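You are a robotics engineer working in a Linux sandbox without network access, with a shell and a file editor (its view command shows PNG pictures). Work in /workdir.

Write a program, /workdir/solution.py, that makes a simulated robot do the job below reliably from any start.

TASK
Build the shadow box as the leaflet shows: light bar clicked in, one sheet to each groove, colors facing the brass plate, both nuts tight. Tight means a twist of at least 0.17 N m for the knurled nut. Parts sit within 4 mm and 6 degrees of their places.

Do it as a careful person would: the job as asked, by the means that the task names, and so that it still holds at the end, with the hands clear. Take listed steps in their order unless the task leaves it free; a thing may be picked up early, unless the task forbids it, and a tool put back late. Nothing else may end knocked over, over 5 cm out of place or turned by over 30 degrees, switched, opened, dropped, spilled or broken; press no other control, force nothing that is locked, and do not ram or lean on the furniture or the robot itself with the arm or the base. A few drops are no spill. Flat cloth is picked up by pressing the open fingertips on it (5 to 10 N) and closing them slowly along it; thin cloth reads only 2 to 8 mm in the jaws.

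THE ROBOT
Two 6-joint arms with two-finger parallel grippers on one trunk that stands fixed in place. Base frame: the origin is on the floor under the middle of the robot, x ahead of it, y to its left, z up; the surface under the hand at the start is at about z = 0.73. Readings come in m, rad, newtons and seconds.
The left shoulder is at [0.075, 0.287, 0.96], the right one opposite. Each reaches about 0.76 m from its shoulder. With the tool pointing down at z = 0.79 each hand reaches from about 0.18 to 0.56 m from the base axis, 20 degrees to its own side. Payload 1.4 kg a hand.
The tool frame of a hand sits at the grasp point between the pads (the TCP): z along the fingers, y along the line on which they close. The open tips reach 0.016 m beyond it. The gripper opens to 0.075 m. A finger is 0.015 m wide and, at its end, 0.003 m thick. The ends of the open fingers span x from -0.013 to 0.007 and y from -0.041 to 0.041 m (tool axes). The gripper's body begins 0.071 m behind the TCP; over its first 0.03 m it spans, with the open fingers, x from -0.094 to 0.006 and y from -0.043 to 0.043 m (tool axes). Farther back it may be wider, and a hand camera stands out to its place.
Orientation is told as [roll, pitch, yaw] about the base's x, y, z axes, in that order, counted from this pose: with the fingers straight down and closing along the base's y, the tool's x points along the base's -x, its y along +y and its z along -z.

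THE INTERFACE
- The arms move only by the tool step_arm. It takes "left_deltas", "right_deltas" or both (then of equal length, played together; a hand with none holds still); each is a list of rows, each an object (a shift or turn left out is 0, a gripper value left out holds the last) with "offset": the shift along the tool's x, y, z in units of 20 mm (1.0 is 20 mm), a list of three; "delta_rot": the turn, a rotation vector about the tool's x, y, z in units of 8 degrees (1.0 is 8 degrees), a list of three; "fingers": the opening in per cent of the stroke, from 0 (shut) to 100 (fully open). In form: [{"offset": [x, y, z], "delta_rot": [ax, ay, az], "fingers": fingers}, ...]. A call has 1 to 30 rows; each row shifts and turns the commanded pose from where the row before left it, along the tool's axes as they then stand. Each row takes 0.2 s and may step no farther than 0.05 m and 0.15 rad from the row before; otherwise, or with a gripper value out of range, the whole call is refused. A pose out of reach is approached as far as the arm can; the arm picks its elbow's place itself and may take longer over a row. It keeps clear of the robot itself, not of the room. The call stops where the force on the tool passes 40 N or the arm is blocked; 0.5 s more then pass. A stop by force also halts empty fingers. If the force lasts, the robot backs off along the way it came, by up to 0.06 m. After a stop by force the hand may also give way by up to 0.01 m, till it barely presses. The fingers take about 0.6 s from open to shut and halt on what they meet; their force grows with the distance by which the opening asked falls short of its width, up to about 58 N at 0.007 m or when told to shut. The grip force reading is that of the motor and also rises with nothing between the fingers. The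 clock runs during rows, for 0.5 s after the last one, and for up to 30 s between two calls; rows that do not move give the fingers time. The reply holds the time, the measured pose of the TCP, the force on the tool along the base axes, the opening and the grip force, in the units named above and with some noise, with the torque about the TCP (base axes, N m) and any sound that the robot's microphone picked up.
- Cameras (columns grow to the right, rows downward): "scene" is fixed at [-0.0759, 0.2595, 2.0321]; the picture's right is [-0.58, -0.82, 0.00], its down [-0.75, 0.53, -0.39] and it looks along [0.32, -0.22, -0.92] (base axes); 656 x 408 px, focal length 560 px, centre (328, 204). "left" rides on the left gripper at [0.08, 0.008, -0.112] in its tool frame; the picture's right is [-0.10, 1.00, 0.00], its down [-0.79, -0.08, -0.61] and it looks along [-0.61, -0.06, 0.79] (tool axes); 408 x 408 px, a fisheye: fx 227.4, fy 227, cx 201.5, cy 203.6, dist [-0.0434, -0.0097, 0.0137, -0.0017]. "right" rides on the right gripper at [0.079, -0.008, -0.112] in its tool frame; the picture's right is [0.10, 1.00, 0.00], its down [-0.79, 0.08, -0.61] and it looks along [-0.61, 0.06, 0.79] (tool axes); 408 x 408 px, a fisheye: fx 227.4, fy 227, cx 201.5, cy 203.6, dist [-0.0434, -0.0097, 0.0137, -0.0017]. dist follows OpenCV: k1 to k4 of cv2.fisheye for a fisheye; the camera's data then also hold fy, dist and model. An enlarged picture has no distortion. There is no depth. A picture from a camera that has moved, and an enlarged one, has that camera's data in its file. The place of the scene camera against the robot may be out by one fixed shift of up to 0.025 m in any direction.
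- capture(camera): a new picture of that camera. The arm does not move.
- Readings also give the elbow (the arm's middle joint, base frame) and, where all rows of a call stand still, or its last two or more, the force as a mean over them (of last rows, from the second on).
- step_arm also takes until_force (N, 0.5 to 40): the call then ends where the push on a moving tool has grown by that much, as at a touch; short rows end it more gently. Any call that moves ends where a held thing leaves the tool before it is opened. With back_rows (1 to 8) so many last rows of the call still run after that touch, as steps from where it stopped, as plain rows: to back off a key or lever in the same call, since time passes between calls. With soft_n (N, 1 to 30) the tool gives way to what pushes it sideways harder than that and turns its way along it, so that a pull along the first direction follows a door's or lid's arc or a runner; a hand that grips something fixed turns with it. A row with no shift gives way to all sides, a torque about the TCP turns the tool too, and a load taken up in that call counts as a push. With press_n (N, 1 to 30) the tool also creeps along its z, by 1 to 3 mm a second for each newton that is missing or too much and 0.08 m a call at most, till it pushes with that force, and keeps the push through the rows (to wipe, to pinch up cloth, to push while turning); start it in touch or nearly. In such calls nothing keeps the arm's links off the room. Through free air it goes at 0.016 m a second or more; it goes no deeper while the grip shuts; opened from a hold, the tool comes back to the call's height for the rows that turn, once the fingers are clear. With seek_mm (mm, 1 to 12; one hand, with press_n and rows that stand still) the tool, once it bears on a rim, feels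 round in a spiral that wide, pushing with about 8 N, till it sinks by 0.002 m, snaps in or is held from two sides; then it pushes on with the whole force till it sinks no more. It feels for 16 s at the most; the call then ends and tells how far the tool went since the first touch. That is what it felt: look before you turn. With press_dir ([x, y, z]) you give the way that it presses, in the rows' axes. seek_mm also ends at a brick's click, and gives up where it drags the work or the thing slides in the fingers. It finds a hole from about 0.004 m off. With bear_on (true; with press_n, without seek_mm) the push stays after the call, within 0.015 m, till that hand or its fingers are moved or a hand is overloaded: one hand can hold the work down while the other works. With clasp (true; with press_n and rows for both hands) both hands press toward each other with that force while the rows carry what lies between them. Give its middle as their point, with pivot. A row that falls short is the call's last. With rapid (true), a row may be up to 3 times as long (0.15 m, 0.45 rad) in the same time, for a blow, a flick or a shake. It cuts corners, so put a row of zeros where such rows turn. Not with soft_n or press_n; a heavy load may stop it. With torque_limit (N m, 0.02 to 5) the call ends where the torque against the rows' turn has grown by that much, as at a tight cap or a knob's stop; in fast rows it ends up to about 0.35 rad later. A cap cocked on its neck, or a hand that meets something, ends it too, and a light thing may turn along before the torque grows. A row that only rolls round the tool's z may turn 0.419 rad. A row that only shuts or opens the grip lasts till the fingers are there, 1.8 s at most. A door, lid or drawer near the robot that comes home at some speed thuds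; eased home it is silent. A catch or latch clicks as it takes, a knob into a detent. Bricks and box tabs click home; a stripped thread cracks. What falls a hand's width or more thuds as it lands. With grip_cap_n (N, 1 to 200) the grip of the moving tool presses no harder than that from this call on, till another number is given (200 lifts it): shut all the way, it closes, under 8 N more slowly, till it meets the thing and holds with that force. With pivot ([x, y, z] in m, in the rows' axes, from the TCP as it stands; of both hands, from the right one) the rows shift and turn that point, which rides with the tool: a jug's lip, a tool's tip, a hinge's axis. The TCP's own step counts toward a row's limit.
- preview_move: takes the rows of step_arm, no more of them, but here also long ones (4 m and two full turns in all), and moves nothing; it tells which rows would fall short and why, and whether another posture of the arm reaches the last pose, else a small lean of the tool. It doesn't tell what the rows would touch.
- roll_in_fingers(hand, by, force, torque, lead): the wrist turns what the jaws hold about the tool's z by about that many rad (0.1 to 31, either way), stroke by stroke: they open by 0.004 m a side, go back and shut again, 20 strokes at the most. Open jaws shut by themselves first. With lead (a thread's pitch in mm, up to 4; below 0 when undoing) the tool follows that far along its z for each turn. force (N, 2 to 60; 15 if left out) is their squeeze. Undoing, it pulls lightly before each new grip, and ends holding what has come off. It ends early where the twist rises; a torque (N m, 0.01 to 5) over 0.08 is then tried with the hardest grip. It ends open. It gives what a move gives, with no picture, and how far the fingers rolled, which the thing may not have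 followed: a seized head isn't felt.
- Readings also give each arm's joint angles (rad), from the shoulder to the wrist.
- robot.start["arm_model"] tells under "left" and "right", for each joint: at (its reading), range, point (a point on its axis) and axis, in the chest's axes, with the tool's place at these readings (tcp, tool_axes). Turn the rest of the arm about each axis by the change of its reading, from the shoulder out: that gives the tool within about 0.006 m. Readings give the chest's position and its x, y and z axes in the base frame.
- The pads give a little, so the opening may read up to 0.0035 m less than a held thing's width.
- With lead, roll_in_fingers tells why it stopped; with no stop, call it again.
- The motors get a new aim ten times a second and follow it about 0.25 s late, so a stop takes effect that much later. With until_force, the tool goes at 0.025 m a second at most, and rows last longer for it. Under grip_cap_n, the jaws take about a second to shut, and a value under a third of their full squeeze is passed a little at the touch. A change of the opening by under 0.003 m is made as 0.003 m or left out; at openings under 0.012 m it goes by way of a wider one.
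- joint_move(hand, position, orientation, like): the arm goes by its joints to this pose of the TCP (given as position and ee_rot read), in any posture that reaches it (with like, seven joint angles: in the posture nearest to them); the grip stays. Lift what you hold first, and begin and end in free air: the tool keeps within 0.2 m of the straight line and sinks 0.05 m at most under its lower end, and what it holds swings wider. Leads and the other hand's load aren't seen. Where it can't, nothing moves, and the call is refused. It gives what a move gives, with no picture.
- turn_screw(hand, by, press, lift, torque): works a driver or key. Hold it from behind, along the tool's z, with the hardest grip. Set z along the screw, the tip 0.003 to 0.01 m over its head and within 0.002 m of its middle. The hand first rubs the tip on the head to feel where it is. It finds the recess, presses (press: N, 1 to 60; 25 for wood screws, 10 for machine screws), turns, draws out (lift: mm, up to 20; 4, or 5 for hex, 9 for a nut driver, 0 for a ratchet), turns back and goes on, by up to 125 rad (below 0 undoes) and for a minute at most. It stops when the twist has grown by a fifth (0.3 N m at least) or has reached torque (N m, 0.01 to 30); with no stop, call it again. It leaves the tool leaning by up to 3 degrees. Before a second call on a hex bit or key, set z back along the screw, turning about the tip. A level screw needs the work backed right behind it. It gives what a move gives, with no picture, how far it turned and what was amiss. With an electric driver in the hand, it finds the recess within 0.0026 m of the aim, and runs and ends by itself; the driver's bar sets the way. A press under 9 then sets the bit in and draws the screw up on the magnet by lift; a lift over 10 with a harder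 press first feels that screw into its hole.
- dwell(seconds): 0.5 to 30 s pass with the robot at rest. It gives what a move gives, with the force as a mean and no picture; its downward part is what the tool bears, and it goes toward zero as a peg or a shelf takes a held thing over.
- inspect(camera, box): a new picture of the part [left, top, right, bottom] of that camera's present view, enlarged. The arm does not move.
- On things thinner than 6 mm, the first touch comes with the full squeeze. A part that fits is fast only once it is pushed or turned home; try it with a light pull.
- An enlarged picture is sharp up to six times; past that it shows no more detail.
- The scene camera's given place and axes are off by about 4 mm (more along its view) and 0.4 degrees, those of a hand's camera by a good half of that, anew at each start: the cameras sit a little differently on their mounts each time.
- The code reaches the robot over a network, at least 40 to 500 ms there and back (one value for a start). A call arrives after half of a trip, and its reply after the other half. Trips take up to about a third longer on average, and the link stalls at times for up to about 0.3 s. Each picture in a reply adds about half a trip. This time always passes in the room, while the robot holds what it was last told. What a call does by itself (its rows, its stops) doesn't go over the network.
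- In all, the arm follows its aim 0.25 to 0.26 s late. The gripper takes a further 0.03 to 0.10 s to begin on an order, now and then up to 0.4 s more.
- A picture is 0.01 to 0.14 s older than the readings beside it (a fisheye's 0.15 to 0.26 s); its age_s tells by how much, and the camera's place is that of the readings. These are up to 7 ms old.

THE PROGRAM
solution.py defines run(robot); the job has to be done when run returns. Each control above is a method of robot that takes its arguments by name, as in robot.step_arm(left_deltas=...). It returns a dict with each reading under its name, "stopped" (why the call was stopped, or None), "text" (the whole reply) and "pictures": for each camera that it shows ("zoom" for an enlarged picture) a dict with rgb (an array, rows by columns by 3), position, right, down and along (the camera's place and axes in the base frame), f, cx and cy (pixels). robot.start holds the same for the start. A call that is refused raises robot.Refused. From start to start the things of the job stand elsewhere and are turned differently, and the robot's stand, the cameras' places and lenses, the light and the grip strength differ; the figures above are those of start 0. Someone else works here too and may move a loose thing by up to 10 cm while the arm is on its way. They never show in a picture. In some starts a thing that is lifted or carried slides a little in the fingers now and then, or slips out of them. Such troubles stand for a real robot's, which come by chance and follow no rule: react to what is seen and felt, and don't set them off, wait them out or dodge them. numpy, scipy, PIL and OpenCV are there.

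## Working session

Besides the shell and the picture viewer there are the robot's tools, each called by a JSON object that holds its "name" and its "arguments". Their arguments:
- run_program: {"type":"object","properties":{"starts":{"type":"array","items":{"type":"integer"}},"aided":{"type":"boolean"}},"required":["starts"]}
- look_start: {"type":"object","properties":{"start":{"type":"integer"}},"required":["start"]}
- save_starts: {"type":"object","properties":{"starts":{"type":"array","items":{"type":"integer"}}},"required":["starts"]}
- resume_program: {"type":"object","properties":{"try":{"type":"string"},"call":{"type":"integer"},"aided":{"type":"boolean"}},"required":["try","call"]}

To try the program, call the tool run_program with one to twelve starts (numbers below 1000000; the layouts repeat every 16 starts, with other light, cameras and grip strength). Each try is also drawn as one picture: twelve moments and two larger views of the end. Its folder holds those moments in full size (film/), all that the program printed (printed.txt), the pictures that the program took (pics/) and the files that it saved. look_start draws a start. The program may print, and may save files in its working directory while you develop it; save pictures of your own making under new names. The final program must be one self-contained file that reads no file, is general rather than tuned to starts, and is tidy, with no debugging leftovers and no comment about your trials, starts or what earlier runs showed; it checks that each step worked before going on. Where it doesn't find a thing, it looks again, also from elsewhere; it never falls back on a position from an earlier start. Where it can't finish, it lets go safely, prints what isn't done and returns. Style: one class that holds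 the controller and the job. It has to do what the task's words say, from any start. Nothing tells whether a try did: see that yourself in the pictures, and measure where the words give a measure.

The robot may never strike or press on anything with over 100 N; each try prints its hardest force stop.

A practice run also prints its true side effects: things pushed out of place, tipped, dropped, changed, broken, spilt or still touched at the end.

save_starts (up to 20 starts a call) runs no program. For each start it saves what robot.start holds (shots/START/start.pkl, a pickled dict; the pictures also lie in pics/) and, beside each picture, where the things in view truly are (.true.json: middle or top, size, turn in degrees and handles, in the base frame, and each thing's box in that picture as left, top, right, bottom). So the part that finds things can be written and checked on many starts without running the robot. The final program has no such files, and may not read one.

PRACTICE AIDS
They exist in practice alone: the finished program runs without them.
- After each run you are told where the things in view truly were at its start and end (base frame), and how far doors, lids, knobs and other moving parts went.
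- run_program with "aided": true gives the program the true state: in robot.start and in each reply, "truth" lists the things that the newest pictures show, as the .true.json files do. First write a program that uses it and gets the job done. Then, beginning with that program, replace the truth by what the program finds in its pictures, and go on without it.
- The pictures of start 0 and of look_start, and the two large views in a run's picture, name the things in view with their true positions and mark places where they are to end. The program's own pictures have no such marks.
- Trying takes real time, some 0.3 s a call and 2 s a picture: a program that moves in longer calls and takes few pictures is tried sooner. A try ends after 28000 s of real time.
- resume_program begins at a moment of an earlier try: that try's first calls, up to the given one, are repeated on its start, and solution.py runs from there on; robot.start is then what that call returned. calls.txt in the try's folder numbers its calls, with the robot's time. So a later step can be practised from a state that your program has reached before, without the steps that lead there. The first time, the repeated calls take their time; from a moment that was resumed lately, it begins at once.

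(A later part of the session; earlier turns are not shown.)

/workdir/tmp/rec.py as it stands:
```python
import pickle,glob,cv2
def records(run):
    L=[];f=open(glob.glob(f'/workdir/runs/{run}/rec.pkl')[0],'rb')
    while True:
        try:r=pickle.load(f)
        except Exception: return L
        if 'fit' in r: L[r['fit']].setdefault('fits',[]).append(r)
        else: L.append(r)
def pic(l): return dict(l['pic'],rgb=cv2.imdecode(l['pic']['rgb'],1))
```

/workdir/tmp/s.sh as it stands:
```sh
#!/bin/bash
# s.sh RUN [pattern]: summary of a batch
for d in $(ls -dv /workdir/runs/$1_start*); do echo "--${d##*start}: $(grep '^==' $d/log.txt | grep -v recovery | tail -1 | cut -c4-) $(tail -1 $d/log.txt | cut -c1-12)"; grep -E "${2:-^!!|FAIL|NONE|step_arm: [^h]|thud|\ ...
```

{"name": "run_program", "arguments": {"starts": [49,50,51,52,53,54,55,56,58,59,61,62], "aided": true}}

```text
start 49: the program ran to its end; ended at 1741 s after 812 calls; force stops 0; side effects: none; picture: runs/053_start49/film.png
truly, at the start (base frame, m): shadow box plinth middle [0.403, -0.03, 0.813], turned 25.0 degrees; grooved side middle [0.332, 0.209, 0.801], turned -87.0 degrees; grooved side middle [0.482, 0.217, 0.801], turned -87.0 degrees; rabbit paper-cut middle [0.402, 0.346, 0.791], turned -87.0 degrees; cat paper-cut middle [0.526, 0.353, 0.791], turned -87.0 degrees; squirrel paper-cut middle [0.278, 0.339, 0.791], turned -87.0 degrees; fir paper-cut middle [0.464, 0.349, 0.791], turned -87.0 degrees; moon paper-cut middle [0.339, 0.343, 0.791], turned -87.0 degrees; front pane middle [0.487, -0.3, 0.791], turned -90.0 degrees; back board middle [0.537, -0.3, 0.791], turned -90.0 degrees; shadow box lid middle [0.327, -0.3, 0.753], turned -90.0 degrees; light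 bar middle [0.434, -0.3, 0.744], turned -90.0 degrees; knurled nut middle [0.473, -0.186, 0.742], turned -141.0 degrees; knurled nut middle [0.434, -0.401, 0.742], turned 90.0 degrees; paper-cut tray middle [0.402, 0.308, 0.742], turned -87.0 degrees; woodwork tray middle [0.41, -0.3, 0.742], turned -90.0 degrees
truly, at the end (base frame, m): shadow box plinth middle [0.286, 0.007, 0.813], turned -89.0 degrees; grooved side middle [0.284, 0.085, 0.805], turned -89.0 degrees; grooved side middle [0.288, -0.071, 0.805], turned 91.0 degrees; rabbit paper-cut middle [0.258, 0.006, 0.813], turned -89.0 degrees; cat paper-cut middle [0.273, 0.006, 0.813], turned -89.0 degrees; squirrel paper-cut middle [0.286, 0.008, 0.813], turned -89.0 degrees; fir paper-cut middle [0.3, 0.006, 0.813], turned -89.0 degrees; moon paper-cut middle [0.314, 0.009, 0.813], turned -89.0 degrees; front pane middle [0.244, 0.006, 0.813], turned -89.0 degrees; shadow box lid middle [0.287, 0.006, 0.889], turned -89.0 degrees; knurled nut middle [0.284, 0.106, 0.89], turned 136.0 degrees; woodwork tray middle [0.41, -0.299, 0.742], turned -90.0 degrees; paper-cut tray middle [0.402, 0.308, 0.742], turned -87.0 degrees
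Setback: the right nut is not where it was.
The shadow box is built.

start 50: the program ran to its end; ended at 1441 s after 817 calls; force stops 0; side effects: none; picture: runs/053_start50/film.png
truly, at the start (base frame, m): shadow box plinth middle [0.332, -0.071, 0.813], turned -37.0 degrees; grooved side middle [0.285, 0.145, 0.801], turned -90.0 degrees; grooved side middle [0.435, 0.145, 0.801], turned -90.0 degrees; rabbit paper-cut middle [0.362, 0.278, 0.791], turned -90.0 degrees; cat paper-cut middle [0.486, 0.278, 0.791], turned -90.0 degrees; squirrel paper-cut middle [0.238, 0.278, 0.791], turned -90.0 degrees; fir paper-cut middle [0.424, 0.278, 0.791], turned -90.0 degrees; moon paper-cut middle [0.299, 0.278, 0.791], turned -90.0 degrees; front pane middle [0.431, -0.354, 0.791], turned -89.0 degrees; back board middle [0.481, -0.353, 0.791], turned -89.0 degrees; shadow box lid middle [0.272, -0.356, 0.753], turned -89.0 degrees; light bar middle [0.379, -0.355, 0.744], turned -89.0 degrees; knurled nut middle [0.44, -0.239, 0.742], turned 106.0 degrees; knurled nut middle [0.373, -0.256, 0.742], turned -40.0 degrees; woodwork tray middle [0.355, -0.355, 0.742], turned -89.0 degrees; paper-cut tray middle [0.36, 0.24, 0.742], turned -90.0 degrees
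truly, at the end (base frame, m): shadow box plinth middle [0.286, -0.034, 0.813], turned -92.0 degrees; grooved side middle [0.288, 0.044, 0.805], turned -91.0 degrees; grooved side middle [0.284, -0.112, 0.805], turned 88.0 degrees; rabbit paper-cut middle [0.258, -0.034, 0.813], turned -91.0 degrees; cat paper-cut middle [0.272, -0.033, 0.813], turned -92.0 degrees; squirrel paper-cut middle [0.286, -0.033, 0.813], turned -91.0 degrees; fir paper-cut middle [0.3, -0.035, 0.813], turned -92.0 degrees; moon paper-cut middle [0.314, -0.035, 0.813], turned -92.0 degrees; front pane middle [0.245, -0.03, 0.813], turned -92.0 degrees; shadow box lid middle [0.286, -0.034, 0.889], turned -91.0 degrees; knurled nut middle [0.289, 0.065, 0.89], turned -8.0 degrees; knurled nut middle [0.283, -0.133, 0.89], turned -40.0 degrees; woodwork tray middle [0.355, -0.355, 0.742], turned -89.0 degrees; paper-cut tray middle [0.36, 0.24, 0.742], turned -90.0 degrees
The shadow box is built.

start 51: the program ran to its end; ended at 1451 s after 821 calls; force stops 0; side effects: none; picture: runs/053_start51/film.png
truly, at the start (base frame, m): shadow box plinth middle [0.367, -0.042, 0.813], turned 25.0 degrees; grooved side middle [0.335, 0.145, 0.801], turned -90.0 degrees; grooved side middle [0.485, 0.145, 0.801], turned -90.0 degrees; rabbit paper-cut middle [0.412, 0.278, 0.791], turned -90.0 degrees; cat paper-cut middle [0.536, 0.278, 0.791], turned -90.0 degrees; squirrel paper-cut middle [0.288, 0.278, 0.791], turned -90.0 degrees; fir paper-cut middle [0.474, 0.278, 0.791], turned -90.0 degrees; moon paper-cut middle [0.349, 0.278, 0.791], turned -90.0 degrees; front pane middle [0.489, -0.35, 0.791], turned -90.0 degrees; back board middle [0.539, -0.35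, 0.791], turned -90.0 degrees; shadow box lid middle [0.327, -0.35, 0.753], turned -90.0 degrees; light bar middle [0.434, -0.35, 0.744], turned -90.0 degrees; knurled nut middle [0.503, -0.236, 0.742], turned -97.0 degrees; knurled nut middle [0.434, -0.451, 0.742], turned 90.0 degrees; woodwork tray middle [0.41, -0.35, 0.742], turned -90.0 degrees; paper-cut tray middle [0.41, 0.24, 0.742], turned -90.0 degrees
truly, at the end (base frame, m): shadow box plinth middle [0.287, -0.033, 0.813], turned -89.0 degrees; grooved side middle [0.286, 0.045, 0.805], turned -89.0 degrees; grooved side middle [0.288, -0.111, 0.805], turned 91.0 degrees; rabbit paper-cut middle [0.259, -0.034, 0.813], turned -89.0 degrees; cat paper-cut middle [0.273, -0.034, 0.813], turned -89.0 degrees; squirrel paper-cut middle [0.287, -0.032, 0.813], turned -89.0 degrees; fir paper-cut middle [0.301, -0.033, 0.813], turned -89.0 degrees; moon paper-cut middle [0.315, -0.034, 0.813], turned -90.0 degrees; front pane middle [0.245, -0.032, 0.813], turned -89.0 degrees; shadow box lid middle [0.286, -0.034, 0.889], turned -89.0 degrees; knurled nut middle [0.286, 0.066, 0.89], turned 172.0 degrees; knurled nut middle [0.288, -0.132, 0.89], turned 89.0 degrees; woodwork tray middle [0.41, -0.35, 0.742], turned -90.0 degrees; paper-cut tray middle [0.41, 0.24, 0.742], turned -90.0 degrees
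The shadow box is built.

start 52: the program ran to its end; ended at 1636 s after 858 calls; force stops 0; side effects: none; picture: runs/053_start52/film.png
truly, at the start (base frame, m): shadow box plinth middle [0.405, 0.001, 0.813], turned 42.0 degrees; grooved side middle [0.385, 0.195, 0.801], turned -90.0 degrees; grooved side middle [0.535, 0.195, 0.801], turned -90.0 degrees; rabbit paper-cut middle [0.462, 0.328, 0.791], turned -90.0 degrees; cat paper-cut middle [0.586, 0.328, 0.791], turned -90.0 degrees; squirrel paper-cut middle [0.338, 0.328, 0.791], turned -90.0 degrees; fir paper-cut middle [0.524, 0.328, 0.791], turned -90.0 degrees; moon paper-cut middle [0.399, 0.328, 0.791], turned -90.0 degrees; front pane middle [0.536, -0.3, 0.791], turned -90.0 degrees; back board middle [0.586, -0.3, 0.791], turned -90.0 degrees; shadow box lid middle [0.377, -0.3, 0.753], turned -90.0 degrees; light bar middle [0.484, -0.3, 0.744], turned -90.0 degrees; knurled nut middle [0.499, -0.186, 0.742], turned -105.0 degrees; knurled nut middle [0.484, -0.401, 0.742], turned 90.0 degrees; woodwork tray middle [0.46, -0.3, 0.742], turned -90.0 degrees; paper-cut tray middle [0.46, 0.29, 0.742], turned -90.0 degrees
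truly, at the end (base frame, m): shadow box plinth middle [0.33, -0.005, 0.813], turned -91.0 degrees; grooved side middle [0.331, 0.074, 0.805], turned -90.0 degrees; grooved side middle [0.33, -0.083, 0.805], turned 90.0 degrees; rabbit paper-cut middle [0.302, -0.004, 0.813], turned -91.0 degrees; cat paper-cut middle [0.316, -0.007, 0.813], turned -90.0 degrees; squirrel paper-cut middle [0.33, -0.003, 0.813], turned -90.0 degrees; fir paper-cut middle [0.344, -0.004, 0.813], turned -90.0 degrees; moon paper-cut middle [0.358, -0.005, 0.813], turned -90.0 degrees; front pane middle [0.288, -0.004, 0.813], turned -90.0 degrees; back board middle [0.372, -0.005, 0.813], turned -90.0 degrees; shadow box lid middle [0.33, -0.004, 0.889], turned -90.0 degrees; knurled nut middle [0.331, 0.094, 0.89], turned -83.0 degrees; knurled nut middle [0.329, -0.104, 0.89], turned 90.0 degrees; paper-cut tray middle [0.456, 0.295, 0.742], turned -90.0 degrees; woodwork tray middle [0.455, -0.3, 0.742], turned -90.0 degrees
The shadow box is built.

start 53: the program ran to its end; ended at 1732 s after 749 calls; force stops 0; side effects: none; picture: runs/053_start53/film.png
truly, at the start (base frame, m): shadow box plinth middle [0.32, -0.131, 0.813], turned -32.0 degrees; grooved side middle [0.285, 0.095, 0.801], turned -90.0 degrees; grooved side middle [0.435, 0.095, 0.801], turned -90.0 degrees; rabbit paper-cut middle [0.362, 0.228, 0.791], turned -90.0 degrees; cat paper-cut middle [0.486, 0.228, 0.791], turned -90.0 degrees; squirrel paper-cut middle [0.238, 0.228, 0.791], turned -90.0 degrees; fir paper-cut middle [0.424, 0.228, 0.791], turned -90.0 degrees; moon paper-cut middle [0.299, 0.228, 0.791], turned -90.0 degrees; front pane middle [0.436, -0.4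, 0.791], turned -90.0 degrees; back board middle [0.486, -0.4, 0.791], turned -90.0 degrees; shadow box lid middle [0.277, -0.4, 0.753], turned -90.0 degrees; light bar middle [0.384, -0.4, 0.744], turned -90.0 degrees; knurled nut middle [0.384, -0.299, 0.742], turned 90.0 degrees; knurled nut middle [0.375, -0.514, 0.742], turned 14.0 degrees; woodwork tray middle [0.36, -0.4, 0.742], turned -90.0 degrees; paper-cut tray middle [0.36, 0.19, 0.742], turned -90.0 degrees
truly, at the end (base frame, m): shadow box plinth middle [0.28, -0.082, 0.813], turned -90.0 degrees; grooved side middle [0.28, -0.004, 0.805], turned -90.0 degrees; grooved side middle [0.279, -0.16, 0.805], turned 90.0 degrees; rabbit paper-cut middle [0.251, -0.082, 0.813], turned -90.0 degrees; cat paper-cut middle [0.265, -0.082, 0.813], turned -90.0 degrees; squirrel paper-cut middle [0.279, -0.082, 0.813], turned -90.0 degrees; fir paper-cut middle [0.293, -0.083, 0.813], turned -90.0 degrees; moon paper-cut middle [0.308, -0.084, 0.813], turned -90.0 degrees; front pane middle [0.237, -0.082, 0.813], turned -90.0 degrees; shadow box lid middle [0.28, -0.082, 0.889], turned -90.0 degrees; knurled nut middle [0.279, -0.181, 0.89], turned 90.0 degrees; knurled nut middle [0.28, 0.017, 0.89], turned 20.0 degrees; woodwork tray middle [0.36, -0.4, 0.742], turned -90.0 degrees; paper-cut tray middle [0.36, 0.19, 0.742], turned -90.0 degrees
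The shadow box is built.

start 54: the program ran to its end; ended at 1423 s after 758 calls; force stops 0; side effects: none; picture: runs/053_start54/film.png
truly, at the start (base frame, m): shadow box plinth middle [0.401, 0.011, 0.813], turned -28.0 degrees; grooved side middle [0.335, 0.195, 0.801], turned -90.0 degrees; grooved side middle [0.485, 0.195, 0.801], turned -90.0 degrees; rabbit paper-cut middle [0.412, 0.328, 0.791], turned -90.0 degrees; cat paper-cut middle [0.536, 0.328, 0.791], turned -90.0 degrees; squirrel paper-cut middle [0.288, 0.328, 0.791], turned -90.0 degrees; fir paper-cut middle [0.474, 0.328, 0.791], turned -90.0 degrees; moon paper-cut middle [0.349, 0.328, 0.791], turned -90.0 degrees; front pane middle [0.487, -0.3, 0.791], turned -89.0 degrees; back board middle [0.537, -0.299, 0.791], turned -89.0 degrees; shadow box lid middle [0.325, -0.304, 0.753], turned -89.0 degrees; light bar middle [0.432, -0.301, 0.744], turned -89.0 degrees; knurled nut middle [0.469, -0.193, 0.742], turned -141.0 degrees; knurled nut middle [0.434, -0.402, 0.742], turned 91.0 degrees; woodwork tray middle [0.408, -0.302, 0.742], turned -89.0 degrees; paper-cut tray middle [0.41, 0.29, 0.742], turned -90.0 degrees
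truly, at the end (base frame, m): shadow box plinth middle [0.304, -0.004, 0.813], turned -88.0 degrees; grooved side middle [0.301, 0.074, 0.805], turned -88.0 degrees; grooved side middle [0.306, -0.082, 0.805], turned 92.0 degrees; rabbit paper-cut middle [0.275, -0.003, 0.813], turned -88.0 degrees; cat paper-cut middle [0.29, -0.005, 0.813], turned -88.0 degrees; squirrel paper-cut middle [0.303, -0.003, 0.813], turned -88.0 degrees; fir paper-cut middle [0.317, -0.004, 0.813], turned -88.0 degrees; moon paper-cut middle [0.332, -0.004, 0.813], turned -88.0 degrees; front pane middle [0.261, -0.007, 0.813], turned -88.0 degrees; shadow box lid middle [0.304, -0.004, 0.889], turned -88.0 degrees; knurled nut middle [0.301, 0.095, 0.89], turned 167.0 degrees; knurled nut middle [0.307, -0.103, 0.89], turned 47.0 degrees; woodwork tray middle [0.408, -0.302, 0.742], turned -89.0 degrees; paper-cut tray middle [0.41, 0.29, 0.742], turned -90.0 degrees
The shadow box is built.

start 55: the program ran to its end; ended at 1599 s after 811 calls; force stops 0; side effects: none; picture: runs/053_start55/film.png
truly, at the start (base frame, m): shadow box plinth middle [0.451, -0.071, 0.813], turned 87.0 degrees; grooved side middle [0.331, 0.113, 0.801], turned -86.0 degrees; grooved side middle [0.481, 0.123, 0.801], turned -86.0 degrees; rabbit paper-cut middle [0.399, 0.251, 0.791], turned -86.0 degrees; cat paper-cut middle [0.523, 0.259, 0.791], turned -86.0 degrees; squirrel paper-cut middle [0.275, 0.242, 0.791], turned -86.0 degrees; fir paper-cut middle [0.461, 0.255, 0.791], turned -86.0 degrees; moon paper-cut middle [0.336, 0.246, 0.791], turned -86.0 degrees; front pane middle [0.489, -0.4, 0.791], turned -90.0 degrees; back board middle [0.539, -0.4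, 0.791], turned -90.0 degrees; shadow box lid middle [0.327, -0.4, 0.753], turned -90.0 degrees; light bar middle [0.434, -0.4, 0.744], turned -90.0 degrees; knurled nut middle [0.529, -0.293, 0.742], turned 24.0 degrees; knurled nut middle [0.464, -0.299, 0.742], turned 4.0 degrees; paper-cut tray middle [0.399, 0.213, 0.742], turned -86.0 degrees; woodwork tray middle [0.41, -0.4, 0.742], turned -90.0 degrees
truly, at the end (base frame, m): shadow box plinth middle [0.282, -0.066, 0.813], turned -90.0 degrees; grooved side middle [0.281, 0.012, 0.805], turned -89.0 degrees; grooved side middle [0.283, -0.144, 0.805], turned 91.0 degrees; rabbit paper-cut middle [0.254, -0.065, 0.813], turned -89.0 degrees; cat paper-cut middle [0.268, -0.067, 0.813], turned -89.0 degrees; squirrel paper-cut middle [0.282, -0.066, 0.813], turned -89.0 degrees; fir paper-cut middle [0.297, -0.065, 0.813], turned -89.0 degrees; moon paper-cut middle [0.31, -0.066, 0.813], turned -89.0 degrees; front pane middle [0.24, -0.065, 0.813], turned -89.0 degrees; shadow box lid middle [0.282, -0.067, 0.889], turned -89.0 degrees; knurled nut middle [0.281, 0.033, 0.89], turned -116.0 degrees; knurled nut middle [0.283, -0.165, 0.89], turned 4.0 degrees; woodwork tray middle [0.41, -0.4, 0.742], turned -90.0 degrees; paper-cut tray middle [0.399, 0.213, 0.742], turned -86.0 degrees
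The shadow box is built.

start 56: the program ran to its end; ended at 1631 s after 863 calls; force stops 0; side effects: none; picture: runs/053_start56/film.png
truly, at the start (base frame, m): shadow box plinth middle [0.328, -0.025, 0.813], turned 76.0 degrees; grooved side middle [0.28, 0.162, 0.801], turned -89.0 degrees; grooved side middle [0.43, 0.164, 0.801], turned -89.0 degrees; rabbit paper-cut middle [0.355, 0.296, 0.791], turned -89.0 degrees; cat paper-cut middle [0.479, 0.298, 0.791], turned -89.0 degrees; squirrel paper-cut middle [0.227, 0.294, 0.791], turned -89.0 degrees; fir paper-cut middle [0.417, 0.297, 0.791], turned -89.0 degrees; moon paper-cut middle [0.292, 0.295, 0.791], turned -89.0 degrees; front pane middle [0.439, -0.35, 0.791], turned -90.0 degrees; back board middle [0.489, -0.35, 0.791], turned -90.0 degrees; shadow box lid middle [0.277, -0.35, 0.753], turned -90.0 degrees; light bar middle [0.384, -0.35, 0.744], turned -90.0 degrees; knurled nut middle [0.384, -0.249, 0.742], turned 90.0 degrees; knurled nut middle [0.455, -0.456, 0.742], turned 55.0 degrees; woodwork tray middle [0.36, -0.35, 0.742], turned -90.0 degrees; paper-cut tray middle [0.353, 0.258, 0.742], turned -89.0 degrees
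truly, at the end (base frame, m): shadow box plinth middle [0.298, -0.028, 0.813], turned -91.0 degrees; grooved side middle [0.299, 0.05, 0.805], turned -91.0 degrees; grooved side middle [0.297, -0.106, 0.805], turned 89.0 degrees; rabbit paper-cut middle [0.27, -0.029, 0.813], turned -91.0 degrees; cat paper-cut middle [0.284, -0.029, 0.813], turned -91.0 degrees; squirrel paper-cut middle [0.298, -0.028, 0.813], turned -91.0 degrees; fir paper-cut middle [0.312, -0.03, 0.813], turned -91.0 degrees; moon paper-cut middle [0.326, -0.029, 0.813], turned -91.0 degrees; front pane middle [0.256, -0.028, 0.813], turned -91.0 degrees; shadow box lid middle [0.298, -0.029, 0.889], turned -91.0 degrees; knurled nut middle [0.297, -0.127, 0.89], turned 44.0 degrees; knurled nut middle [0.299, 0.071, 0.89], turned -131.0 degrees; woodwork tray middle [0.36, -0.35, 0.742], turned -90.0 degrees; paper-cut tray middle [0.353, 0.258, 0.742], turned -89.0 degrees
The shadow box is built.

start 58: the program ran to its end; ended at 1812 s after 988 calls; force stops 0; side effects: none; picture: runs/053_start58/film.png
truly, at the start (base frame, m): shadow box plinth middle [0.48, -0.045, 0.813], turned 77.0 degrees; grooved side middle [0.385, 0.145, 0.801], turned -90.0 degrees; grooved side middle [0.535, 0.145, 0.801], turned -90.0 degrees; rabbit paper-cut middle [0.462, 0.278, 0.791], turned -90.0 degrees; cat paper-cut middle [0.586, 0.278, 0.791], turned -90.0 degrees; squirrel paper-cut middle [0.338, 0.278, 0.791], turned -90.0 degrees; fir paper-cut middle [0.524, 0.278, 0.791], turned -90.0 degrees; moon paper-cut middle [0.399, 0.278, 0.791], turned -90.0 degrees; front pane middle [0.539, -0.35, 0.791], turned -90.0 degrees; back board middle [0.589, -0.35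, 0.791], turned -90.0 degrees; shadow box lid middle [0.377, -0.35, 0.753], turned -90.0 degrees; light bar middle [0.484, -0.35, 0.744], turned -90.0 degrees; knurled nut middle [0.559, -0.242, 0.742], turned -30.0 degrees; knurled nut middle [0.484, -0.451, 0.742], turned 90.0 degrees; paper-cut tray middle [0.46, 0.24, 0.742], turned -90.0 degrees; woodwork tray middle [0.46, -0.35, 0.742], turned -90.0 degrees
truly, at the end (base frame, m): shadow box plinth middle [0.335, -0.03, 0.813], turned -91.0 degrees; grooved side middle [0.336, 0.048, 0.805], turned -91.0 degrees; grooved side middle [0.334, -0.108, 0.805], turned 89.0 degrees; rabbit paper-cut middle [0.307, -0.031, 0.813], turned -91.0 degrees; cat paper-cut middle [0.321, -0.029, 0.813], turned -91.0 degrees; squirrel paper-cut middle [0.336, -0.029, 0.813], turned -91.0 degrees; fir paper-cut middle [0.349, -0.03, 0.813], turned -91.0 degrees; moon paper-cut middle [0.363, -0.03, 0.813], turned -91.0 degrees; front pane middle [0.293, -0.029, 0.813], turned -91.0 degrees; back board middle [0.377, -0.03, 0.813], turned -91.0 degrees; shadow box lid middle [0.334, -0.03, 0.889], turned -91.0 degrees; knurled nut middle [0.336, 0.069, 0.89], turned 170.0 degrees; knurled nut middle [0.333, -0.129, 0.89], turned 89.0 degrees; woodwork tray middle [0.429, -0.353, 0.742], turned -90.0 degrees; paper-cut tray middle [0.459, 0.237, 0.742], turned -91.0 degrees
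The shadow box is built.

start 59: the program ran to its end; ended at 1630 s after 878 calls; force stops 0; side effects: none; picture: runs/053_start59/film.png
truly, at the start (base frame, m): shadow box plinth middle [0.46, 0.08, 0.813], turned -168.0 degrees; grooved side middle [0.381, 0.257, 0.801], turned -90.0 degrees; grooved side middle [0.531, 0.258, 0.801], turned -90.0 degrees; rabbit paper-cut middle [0.457, 0.39, 0.791], turned -90.0 degrees; cat paper-cut middle [0.582, 0.391, 0.791], turned -90.0 degrees; squirrel paper-cut middle [0.334, 0.39, 0.791], turned -90.0 degrees; fir paper-cut middle [0.519, 0.391, 0.791], turned -90.0 degrees; moon paper-cut middle [0.395, 0.39, 0.791], turned -90.0 degrees; front pane middle [0.539, -0.25, 0.791], turned -90.0 degrees; back board middle [0.589, -0.25, 0.791], turned -90.0 degrees; shadow box lid middle [0.377, -0.25, 0.753], turned -90.0 degrees; light bar middle [0.484, -0.25, 0.744], turned -90.0 degrees; knurled nut middle [0.467, -0.145, 0.742], turned 157.0 degrees; knurled nut middle [0.513, -0.355, 0.742], turned 90.0 degrees; woodwork tray middle [0.46, -0.25, 0.742], turned -90.0 degrees; paper-cut tray middle [0.456, 0.352, 0.742], turned -90.0 degrees
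truly, at the end (base frame, m): shadow box plinth middle [0.326, 0.028, 0.813], turned -89.0 degrees; grooved side middle [0.324, 0.106, 0.805], turned -88.0 degrees; grooved side middle [0.328, -0.05, 0.805], turned 91.0 degrees; rabbit paper-cut middle [0.298, 0.028, 0.813], turned -88.0 degrees; cat paper-cut middle [0.312, 0.027, 0.813], turned -88.0 degrees; squirrel paper-cut middle [0.326, 0.028, 0.813], turned -88.0 degrees; fir paper-cut middle [0.34, 0.029, 0.813], turned -88.0 degrees; moon paper-cut middle [0.354, 0.029, 0.813], turned -88.0 degrees; shadow box lid middle [0.326, 0.028, 0.889], turned -89.0 degrees; knurled nut middle [0.324, 0.127, 0.89], turned 88.0 degrees; knurled nut middle [0.329, -0.071, 0.89], turned 90.0 degrees; paper-cut tray middle [0.453, 0.347, 0.742], turned -91.0 degrees; woodwork tray middle [0.454, -0.251, 0.742], turned -90.0 degrees
The shadow box is built.

start 61: the program ran to its end; ended at 387 s after 268 calls; force stops 0; side effects: none; picture: runs/053_start61/film.png
truly, at the start (base frame, m): shadow box plinth middle [0.424, -0.09, 0.813], turned -104.0 degrees; grooved side middle [0.335, 0.095, 0.801], turned -90.0 degrees; grooved side middle [0.485, 0.095, 0.801], turned -90.0 degrees; rabbit paper-cut middle [0.412, 0.228, 0.791], turned -90.0 degrees; cat paper-cut middle [0.536, 0.228, 0.791], turned -90.0 degrees; squirrel paper-cut middle [0.288, 0.228, 0.791], turned -90.0 degrees; fir paper-cut middle [0.474, 0.228, 0.791], turned -90.0 degrees; moon paper-cut middle [0.349, 0.228, 0.791], turned -90.0 degrees; front pane middle [0.489, -0.4, 0.791], turned -90.0 degrees; back board middle [0.539, -0.4, 0.791], turned -90.0 degrees; shadow box lid middle [0.327, -0.4, 0.753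], turned -90.0 degrees; light bar middle [0.434, -0.4, 0.744], turned -90.0 degrees; knurled nut middle [0.43, -0.289, 0.742], turned 80.0 degrees; knurled nut middle [0.456, -0.489, 0.742], turned 117.0 degrees; paper-cut tray middle [0.41, 0.19, 0.742], turned -90.0 degrees; woodwork tray middle [0.41, -0.4, 0.742], turned -90.0 degrees
truly, at the end (base frame, m): shadow box plinth middle [0.291, -0.08, 0.813], turned -91.0 degrees; grooved side middle [0.335, 0.095, 0.801], turned -90.0 degrees; grooved side middle [0.485, 0.095, 0.801], turned -90.0 degrees; rabbit paper-cut middle [0.412, 0.228, 0.791], turned -90.0 degrees; cat paper-cut middle [0.536, 0.228, 0.791], turned -90.0 degrees; squirrel paper-cut middle [0.288, 0.228, 0.791], turned -90.0 degrees; fir paper-cut middle [0.474, 0.228, 0.791], turned -90.0 degrees; moon paper-cut middle [0.349, 0.228, 0.791], turned -90.0 degrees; front pane middle [0.489, -0.4, 0.791], turned -90.0 degrees; back board middle [0.539, -0.4, 0.791], turned -90.0 degrees; shadow box lid middle [0.327, -0.4, 0.753], turned -90.0 degrees; light bar middle [0.433, -0.399, 0.744], turned -90.0 degrees; knurled nut middle [0.43, -0.289, 0.742], turned 80.0 degrees; knurled nut middle [0.456, -0.489, 0.742], turned 117.0 degrees; woodwork tray middle [0.41, -0.4, 0.742], turned -90.0 degrees; paper-cut tray middle [0.41, 0.19, 0.742], turned -90.0 degrees
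Setback: the light bar has not clicked.
Setback: the light bar has not clicked.
Setback: the light bar has not clicked.
Setback: the light bar has not clicked.
Setback: the light bar has not clicked.
Not done: click in the light bar, set in the right side, set in the left side, tell the sheets apart, slide in the back board, slide in the moon, slide in the fir, slide in the squirrel, slide in the cat, slide in the rabbit, slide in the front pane, put on the lid, start the right nut, run down the right nut, start the left nut, tighten the nuts, put the trays back.

start 62: the program ran to its end; ended at 1393 s after 758 calls; force stops 0; side effects: none; picture: runs/053_start62/film.png
truly, at the start (base frame, m): shadow box plinth middle [0.379, -0.006, 0.813], turned 175.0 degrees; grooved side middle [0.284, 0.189, 0.801], turned -89.0 degrees; grooved side middle [0.434, 0.192, 0.801], turned -89.0 degrees; rabbit paper-cut middle [0.359, 0.323, 0.791], turned -89.0 degrees; cat paper-cut middle [0.483, 0.326, 0.791], turned -89.0 degrees; squirrel paper-cut middle [0.235, 0.321, 0.791], turned -89.0 degrees; fir paper-cut middle [0.421, 0.324, 0.791], turned -89.0 degrees; moon paper-cut middle [0.296, 0.322, 0.791], turned -89.0 degrees; front pane middle [0.433, -0.289, 0.791], turned -90.0 degrees; back board middle [0.483, -0.289, 0.791], turned -90.0 degrees; shadow box lid middle [0.271, -0.289, 0.753], turned -90.0 degrees; light bar middle [0.378, -0.289, 0.744], turned -90.0 degrees; knurled nut middle [0.43, -0.178, 0.742], turned 145.0 degrees; knurled nut middle [0.378, -0.39, 0.742], turned 90.0 degrees; woodwork tray middle [0.354, -0.289, 0.742], turned -90.0 degrees; paper-cut tray middle [0.357, 0.285, 0.742], turned -89.0 degrees
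truly, at the end (base frame, m): shadow box plinth middle [0.29, -0.002, 0.813], turned -89.0 degrees; grooved side middle [0.29, 0.076, 0.805], turned -89.0 degrees; grooved side middle [0.291, -0.08, 0.805], turned 91.0 degrees; rabbit paper-cut middle [0.262, -0.001, 0.813], turned -90.0 degrees; cat paper-cut middle [0.276, -0.002, 0.813], turned -89.0 degrees; squirrel paper-cut middle [0.29, -0.001, 0.813], turned -89.0 degrees; fir paper-cut middle [0.305, -0.003, 0.813], turned -89.0 degrees; moon paper-cut middle [0.319, -0.001, 0.813], turned -89.0 degrees; shadow box lid middle [0.291, -0.002, 0.889], turned -89.0 degrees; knurled nut middle [0.289, 0.097, 0.89], turned 72.0 degrees; knurled nut middle [0.292, -0.101, 0.89], turned 44.0 degrees; paper-cut tray middle [0.357, 0.285, 0.742], turned -89.0 degrees; woodwork tray middle [0.354, -0.289, 0.742], turned -90.0 degrees
The shadow box is built.
```

```bash
cd /workdir && N=8 W=170 tmp/s.sh 053 '^!!|FAIL|NONE|step_arm: [^hs]|thud|\?\?|step_arm: stopped.*(force|block|left the|slip)'
```

```text
--49: put the trays back: checkpoint 812 t=1740 cpu=85 end t=1740
 see[129] left q0.26/0.39 n419 s1.4 FAIL cat [0. 0. -0.] [-0. 0. -0.]; plinth [0. -0. 0.] [-0. -0. 0.] 0.39/81 0.78/50 0.83/117 0.62/171
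 see[161] right q0.03/0.03 n175 s2.1 FAIL right nut [0. 0. 0.] [0. -0. 0.] 
!! right nut: the right nut is not where it was @start_nut>take_to>take>take_hold
 ?? model off: right nut [32. 57. -0.]
--50: put the trays back: checkpoint 817 t=1441 cpu=79 end t=1441
 pick[43] right left nut NONE 0.07 0.54 0.15 0.00 0.00 0.00 ev 17/17
 pick[50] right left nut NONE 0.01 0.55 0.22 0.00 0.00 0.00 0.00 0.00 0.00 0.00 ev 16/16
 pick[63] right left nut NONE 0.11 0.00 0.12 0.24 0.00 0.00 0.00 0.00 0.10 0.00 0.00 0.00 0.00 0.00 0.00 ev -3/-4
 see[220] right q0.42/0.42/0.17 n362 s1.6 FAIL right nut [-0. 0. 0.] [0. 0. 0.]; plinth [-0. 0. 0.] [-0. -0. 0.] 0.42/51 0.54/154 0.00/0 0.00/0 0.42/157
 see[221] right q0.47/0.46/0.51 n342 s1.3 FAIL right nut [0. 0. 0.] [-0. -0. 0.]; plinth [-0. 0. 0.] [-0. -0. -0.] 0.63/51 0.53/147 0.00/0 0.00/0 0.45/144
--51: put the trays back: checkpoint 821 t=1451 cpu=88 end t=1451
 pick[39] right left nut NONE 0.08 0.55 0.23 0.00 0.00 0.00 0.00 0.00 ev 14/14
 pick[47] right left nut NONE 0.07 0.00 0.00 0.00 0.00 0.00 0.00 0.00 ev -26/-26
 pick[56] right left nut NONE 0.00 0.00 0.00 0.00 0.00 0.00 0.00 0.00 0.00 0.00 0.00 ev -inf/-inf
--52: put the trays back: checkpoint 858 t=1636 cpu=89 end t=1636
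 #441 step_arm: right hand out of reach, approached as far as the arm can: row 20 (row 20: the arm would meet the robot's body; short by 0.004 m and 0.017 rad)
 #473 step_arm: left hand out of reach, approached as far as the arm can: row 23 (row 23: the arm would meet the robot's body; short by 0.005 m and 0.017 rad)
--53: put the trays back: checkpoint 749 t=1731 cpu=77 end t=1731
 #296 step_arm: right hand out of reach, approached as far as the arm can: row 21 (row 21: the arm would meet the robot's body; short by 0.004 m and 0.035 rad)
--54: put the trays back: checkpoint 758 t=1423 cpu=79 end t=1423
--55: put the trays back: checkpoint 811 t=1599 cpu=81 end t=1599
--56: put the trays back: checkpoint 863 t=1631 cpu=93 end t=1631
 see[87] left q0.27/0.33 n521 s1.8 FAIL left side [-0. 0. 0.] [0. -0. -0.]; plinth [-0. 0. -0.] [0. -0. -0.] 0.33/254 0.68/267 0.00/0
 see[90] left q0.22/0.28 n550 s1.9 FAIL left side [-0. 0. -0.] [0. -0. -0.]; plinth [0. 0. 0.] [-0. 0. -0.] 0.27/211 0.79/339 0.00/0
--58: put the trays back: checkpoint 988 t=1812 cpu=88 end t=1812
 pick[57] right left nut NONE 0.05 0.00 0.00 0.00 0.00 0.00 0.00 0.14 0.00 ev -inf/-18
 pick[60] right left nut NONE 0.06 0.00 0.00 0.00 0.00 0.00 ev -43/-43
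 pick[72] right left nut NONE 0.00 0.00 0.00 0.00 0.00 0.22 0.00 0.00 0.00 0.00 0.00 0.00 ev 1/1
 #330 step_arm: the left forearm leant on something, up to 5 N
--59: put the trays back: checkpoint 878 t=1630 cpu=99 end t=1630
 pick[59] right left nut NONE 0.05 0.00 0.00 0.27 0.00 0.00 0.00 0.00 0.00 ev -2/-4
 see[80] left q0.20/0.39/0.31/0.36/0.27/0.11/0.24/0.12/0.17/0.12/0.23/0.14 n623 s1.6 FAIL light bar [0. 0. 0.] [-0. 0. 0.]; plinth [-0. 0. -0.] [-0. -0. 0.] 0.38/127 0.74
 see[219] right q0.45/0.41/0.48 n351 s0.9 FAIL right nut [0. -0. 0.] [0. -0. -0.]; plinth [-0. 0. 0.] [0. 0. -0.] 0.48/51 0.61/153 0.00/0 0.00/0 0.48/147
 see[220] right q0.33/0.39/0.38 n354 s2.6 FAIL right nut [0. -0. 0.] [0. -0. 0.]; plinth [-0. 0. 0.] [-0. 0. -0.] 0.39/51 0.69/157 0.00/0 0.00/0 0.50/146
--61: turn the plinth: checkpoint 122 t=147 cpu=15 end t=387
 see[68] left q0.38/0.46/0.39/0.44/0.45/0.43/0.14/0.37/0.16/0.13/0.22/0.13 n549 s1.8 FAIL light bar [0. -0. 0.] [-0. -0. -0.]; plinth [0. -0. 0.] [-0. -0. -0.] 0.46/143 0
 see[70] left q0.42/0.42/0.47/0.44/0.42/0.38/0.17/0.22/0.13/0.15/0.41/0.12 n554 s2.1 FAIL light bar [-0. -0. 0.] [-0. -0. -0.]; plinth [0. -0. 0.] [-0. -0. 0.] 0.47/149 0
 see[72] left q0.46/0.46/0.14/0.47/0.48/0.18/0.12/0.11/0.21/0.14/0.10/0.16 n519 s2.4 FAIL light bar [-0. 0. 0.] [0. 0. 0.]; plinth [0. -0. 0.] [-0. -0. -0.] 0.48/125 0.78
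 see[74] left q0.41/0.41/0.34/0.34/0.46/0.25/0.33/0.10/0.13/0.17/0.24/0.17 n531 s2.1 FAIL light bar [0. 0. 0.] [-0. 0. 0.]; plinth [-0. 0. 0.] [-0. 0. 0.] 0.46/127 0.77/4
!! light bar: the light bar has not clicked @fit_bar
 ?? model off: rabbit [-116. -8. 0.] cat [70. -7. 0.] squirrel [-116. -6. 0.] front pane [-48. -5. -0.] moon [69. -4. 0.] fir [132. -5. 0.] back board [52. -4. -0.]
!! light bar: the light bar has not clicked @fit_bar
 ?? model off: rabbit [-116. -8. 0.] cat [70. -7. 0.] squirrel [-116. -6. 0.] front pane [-48. -5. -0.] moon [69. -4. 0.] fir [132. -5. 0.] back board [52. -4. -0.]
--62: put the trays back: checkpoint 758 t=1393 cpu=67 end t=1393
```

```bash
cd /workdir && awk '/== turn the plinth/{p=1} p{print; n++} n>62{exit}' runs/053_start61/log.txt | cut -c1-200; echo; grep -B8 -A6 "#330 step" runs/053_start58/log.txt | cut -c1-190
```

```text
== turn the plinth: checkpoint 122 t=147 cpu=15
 grip right 22.0 -> 21.6 (0 N)
 move#124 right rows 20 at [ 434 -404  792] lag [ 1.7 -0.7 -0.9 -0.5 -0.   0.3] F [-1.2  0.3  0. ] Tz 0.00 gap 21.6
 see[66] right q0.60/0.60 n276 s0.7 light bar [ 0.3 -1.8  0.4] [0.05 0.02 0.06] 
 move#126 right rows 7 at [ 433 -403  780] lag [-0.8  0.6 -0.6  0.1  0.1 -0.1] F [ 0.3 -0.3  1.9] Tz 0.01 gap 21.6
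 see[67] right q0.53/0.55 n281 s0.7 light bar [ 0.3 -0.1  0.5] [-0.    0.04 -0.16] 
 move#128 right rows 8 at [ 433 -403  758] lag [-1.2  0.5 -0.6  0.1 -0.1 -0.1] F [ 0.2 -1.2  1.5] Tz 0.01 gap 21.6
 grip right 0.0 -> 7.9 (60 N)
 move#130 right rows 1 at [ 433 -401  757] lag [ 0.1  0.8  0.4  0.1 -0.   0.1] F [ 0.2 -0.4 -0.7] Tz 0.01 gap 7.9
   truth#131 light bar [ 432 -400  783  -90    0]
 move#131 right rows 8 at [ 432 -401  796] lag [-0.9 -0.  -1.6  0.1  0.1 -0.1] F [ 0.2 -0.5 -1.5] Tz 0.02 gap 7.9
   truth#132 light bar [326 -95 802 -92   0]
 move#132 right rows 19 at [322 -98 814] lag [-0.8  0.2  1.   0.6  0.2  0.1] F [-1.5 -1.2  0. ] Tz 0.00 gap 7.9
 grip left 75.0 -> 74.9 (0 N)
 move#134 left rows 20 at [274  73 928] lag [ 0.4  0.6 -0.6  0.3  0.1  0. ] F [0.3 0.3 0.1] Tz 0.01 gap 74.9
 watch left True -75
 see[68] left q0.38/0.46/0.39/0.44/0.45/0.43/0.14/0.37/0.16/0.13/0.22/0.13 n549 s1.8 FAIL light bar [ 0. -0.  0.] [-0. -0. -0.]; plinth [ 0. -0.  0.] [-0. -0. -0.] 0.46/143 0.77/406
 see[69] right q0.61/0.62 n318 s1.7 light bar [-0.1  0.1  0.6] [-0.56  0.8   0.09]; plinth [-0.8 -0.6 -0.1] [-0.04  0.03  0.18] 0.63/191 0.70/127
      rel [-0.4  0.8 41.3] [-0.34  0.22  0.11]
 see[70] left q0.42/0.42/0.47/0.44/0.42/0.38/0.17/0.22/0.13/0.15/0.41/0.12 n554 s2.1 FAIL light bar [-0. -0.  0.] [-0. -0. -0.]; plinth [ 0. -0.  0.] [-0. -0.  0.] 0.47/149 0.77/405
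 see[71] right q0.63/0.63 n319 s0.9 light bar [-0.2 -0.   0.1] [-0.14  0.15 -0.  ]; plinth [-0.1  0.  -0. ] [-0.    0.01  0.02] 0.64/191 0.70/128
      rel [-0.7  0.8 41.5] [-0.48  0.38  0.08]
   truth#139 light bar [326 -93 773 -91   1]
 move#139 right rows 7 at [324 -98 785] lag [ 1.2 -0.7  0.3 -0.5 -0.2 -0.2] F [-0.9 -0.3 -0.2] Tz -0.01 gap 7.9
 see[72] left q0.46/0.46/0.14/0.47/0.48/0.18/0.12/0.11/0.21/0.14/0.10/0.16 n519 s2.4 FAIL light bar [-0.  0.  0.] [0. 0. 0.]; plinth [ 0. -0.  0.] [-0. -0. -0.] 0.48/125 0.78/394
 see[73] right q0.57/0.57 n303 s1.3 light bar [-0.  -0.   0.1] [-0.16 -0.05 -0.01]; plinth [ 1.   1.3 -0.2] [-0.   -0.02 -0.25] 0.57/190 0.75/113
      rel [ 0.3  0.  12.9] [-0.35  0.4   0.05]
 see[74] left q0.41/0.41/0.34/0.34/0.46/0.25/0.33/0.10/0.13/0.17/0.24/0.17 n531 s2.1 FAIL light bar [0. 0. 0.] [-0.  0.  0.]; plinth [-0.  0.  0.] [-0.  0.  0.] 0.46/127 0.77/404
 see[75] right q0.56/0.56 n306 s0.4 light bar [ 0. -0. -0.] [-0.08 -0.01 -0.  ]; plinth [-0.1  0.  -0. ] [ 0.01 -0.02  0.01] 0.56/190 0.73/116
      rel [ 0.3  0.  12.9] [-0.43  0.37  0.04]
   truth#144 light bar [326 -94 767 -92   1]
 move#144 right rows 4 at [324 -99 780] lag [-0.2 -0.2 -0.3 -0.2  0.2 -0.1] F [-0.1  1.   1.3] Tz -0.02 gap 7.9
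   off light bar [-0.3  0.2 -0.4] [ 0.2   0.23 -0.05]
 move#145 right rows 7 at [324 -99 779] lag [-0.1 -0.1  9.2 -0.2  0.1 -0.1] F [-0.9  1.2  7.3] Tz -0.01 gap 7.9
   off light bar [-0.2  0.1  6.6] [ 0.08  0.24 -0.06]
 move#146 right rows 2 at [324 -99 781] lag [ 0.1 -0.2  0.6 -0.   0.1 -0.1] F [ 1.5  2.3 -1.3] Tz 0.01 gap 7.9
   off light bar [-0.2 -0.1  0.6] [ 0.08  0.01 -0.05]
 move#147 right rows 7 at [324 -99 779] lag [-0.1 -0.2  9.2 -0.1  0.1 -0.1] F [0.5 2.3 6.3] Tz 0.00 gap 7.9
   off light bar [-0.2  0.1  6.6] [ 0.08  0.12 -0.05]
 move#148 right rows 2 at [324 -99 780] lag [ 0.  -0.4  0.1 -0.1 -0.  -0.1] F [ 0.   1.8 -1.3] Tz -0.02 gap 7.9
   off light bar [-0.4 -0.   0.1] [-0.03  0.13 -0.06]
 move#149 right rows 7 at [324 -99 779] lag [-0.1 -0.4  9.2 -0.1 -0.  -0.1] F [-0.6  1.7  8.2] Tz 0.00 gap 7.9
   off light bar [-0.4  0.   6.7] [-0.03  0.13 -0.06]
 move#150 right rows 4 at [324 -98 786] lag [ 0.1  0.5  0.6  0.  -0.2 -0.1] F [ 0.1  0.1 -0.9] Tz 0.00 gap 7.9
 see[76] left q0.43/0.35/0.20/0.44/0.68/0.36/0.39/0.20/0.13/0.23/0.18/0.19 n530 s2.7 light bar [-14.5   2.4   4.6] [ 0.75 -0.96  0.16]; plinth [ 5.2 -2.1  4.6] [-0.28 -0.43 -0.04] 0.69/118 0.77/412
      rel [-9.   0.3 13.2] [ 0.32 -1.42  0.14]
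 see[77] right q0.64/0.69 n315 s2.3 light bar [-3.7 -0.1 -1.1] [-0.35  0.8  -0.31]; plinth [-0.6 -0.9  0.5] [-0.14  0.09  0.02] 0.70/216 0.94/99
      rel [-13.3  -0.6  11.5] [-0.17 -0.54 -0.19]
   truth#153 light bar [328 -82 768 -92   1]
 move#153 right rows 6 at [324 -87 781] lag [-0.  -1.2 -0.7  0.1  0.  -0.2] F [-0.5 -2.3 -0.4] Tz 0.00 gap 7.9
   off light bar [-1.1  0.  -0.6] [ 0.05 -0.13 -0.19]
 move#154 right rows 8 at [323 -86 775] lag [-0.6  0.1  4.1 -0.  -0.2 -0.1] F [-0.1 -0.3  2.4] Tz 0.06 gap 7.9
   off light bar [0.1 0.5 1.6] [-0.23  0.05 -0.09]
 move#155 right rows 1 at [323 -86 776] lag [-0.4  0.1  2.5 -0.1 -0.2  0. ] F [-0.2  0.7 -0.1] Tz 0.01 gap 7.9
   off light bar [0.1 0.3 2.5] [-0.22  0.11  0.03]
 move#156 right rows 3 at [323 -86 775] lag [-0.7  0.6  1.5  0.1 -0.2  0. ] F [ 0.6 -0.6  4.3] Tz 0.00 gap 7.9
   off light bar [0.7 0.6 1.5] [-0.23 -0.12  0.03]
 move#157 right rows 1 at [323 -86 776] lag [-0.5  0.1  2.6 -0.1 -0.3  0. ] F [ 0.3 -0.5 -0.4] Tz 0.04 gap 7.9
   off light bar [0.  0.4 2.6] [-0.33  0.11  0.02]
 move#158 right rows 3 at [323 -86 774] lag [-0.4  0.4  0.7  0.1 -0.3 -0.1] F [-0.1  0.6 10.7] Tz 0.03 gap 7.9
   off light bar [0.4 0.3 0.7] [-0.28 -0.06 -0.09]
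 move#159 right rows 1 at [323 -86 776] lag [-0.4  0.   2.7 -0.2 -0.4  0.1] F [-0.1  0.  -0.6] Tz 0.02 gap 7.9
   off light bar [-0.1  0.2  2.7] [-0.44  0.23  0.08]

 move#328 left rows 3 at [277 181 753] lag [ 5.2 -0.1 -0.2 -0.1 -1.  -0.9] F [ 3.5 -0.5 -0.8] Tz -0.02 gap 3.8
   truth#329 rabbit paper-cut [431 275 791 -91   2]
   truth#329 cat paper-cut [555 273 791 -91   3]
   truth#329 squirrel paper-cut [307 277 791 -91   2]
   truth#329 fir paper-cut [493 274 791 -91   2]
   truth#329 moon paper-cut [370 276 791 -91   1]
   truth#329 paper-cut tray [433 237 742 -91   0]
 move#329 left rows 3 at [259 179 753] lag [12.2 -3.1  1.  -0.7 -2.1 -1.2] F [ 4.1  0.4 -1.6] Tz -0.18 gap 3.8
   #330 step_arm: the left forearm leant on something, up to 5 N
 move#330 left rows 3 at [257 179 753] lag [15.2 -4.8  1.5 -1.  -2.6 -1.4] F [ 3.6  0.2 -2.3] Tz -0.26 gap 3.8
 move#331 left rows 1 at [259 179 753] lag [ 2.2  0.1 -0.1 -0.  -0.4 -0.1] F [ 0.2  0.2 -2.5] Tz -0.13 gap 3.8
 grip left 9.3 -> 9.5 (0 N)
 move#333 left rows 7 at [259 181 786] lag [-0.2  1.6 -1.8  0.   0.1  0.1] F [-0.1 -0.2 -1.2] Tz 0.02 gap 9.5
 see[125] left q0.63/0.63 n536 s0.9 paper tray [ 1.8  3.3 -1.1] [-0.   -0.09 -0.54] 
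 grip left 75.0 -> 74.9 (0 N)
```

```bash
cd /workdir && python3 tmp/w.py 4 0.9 053_61=65:72
```

```text
(no output)
```

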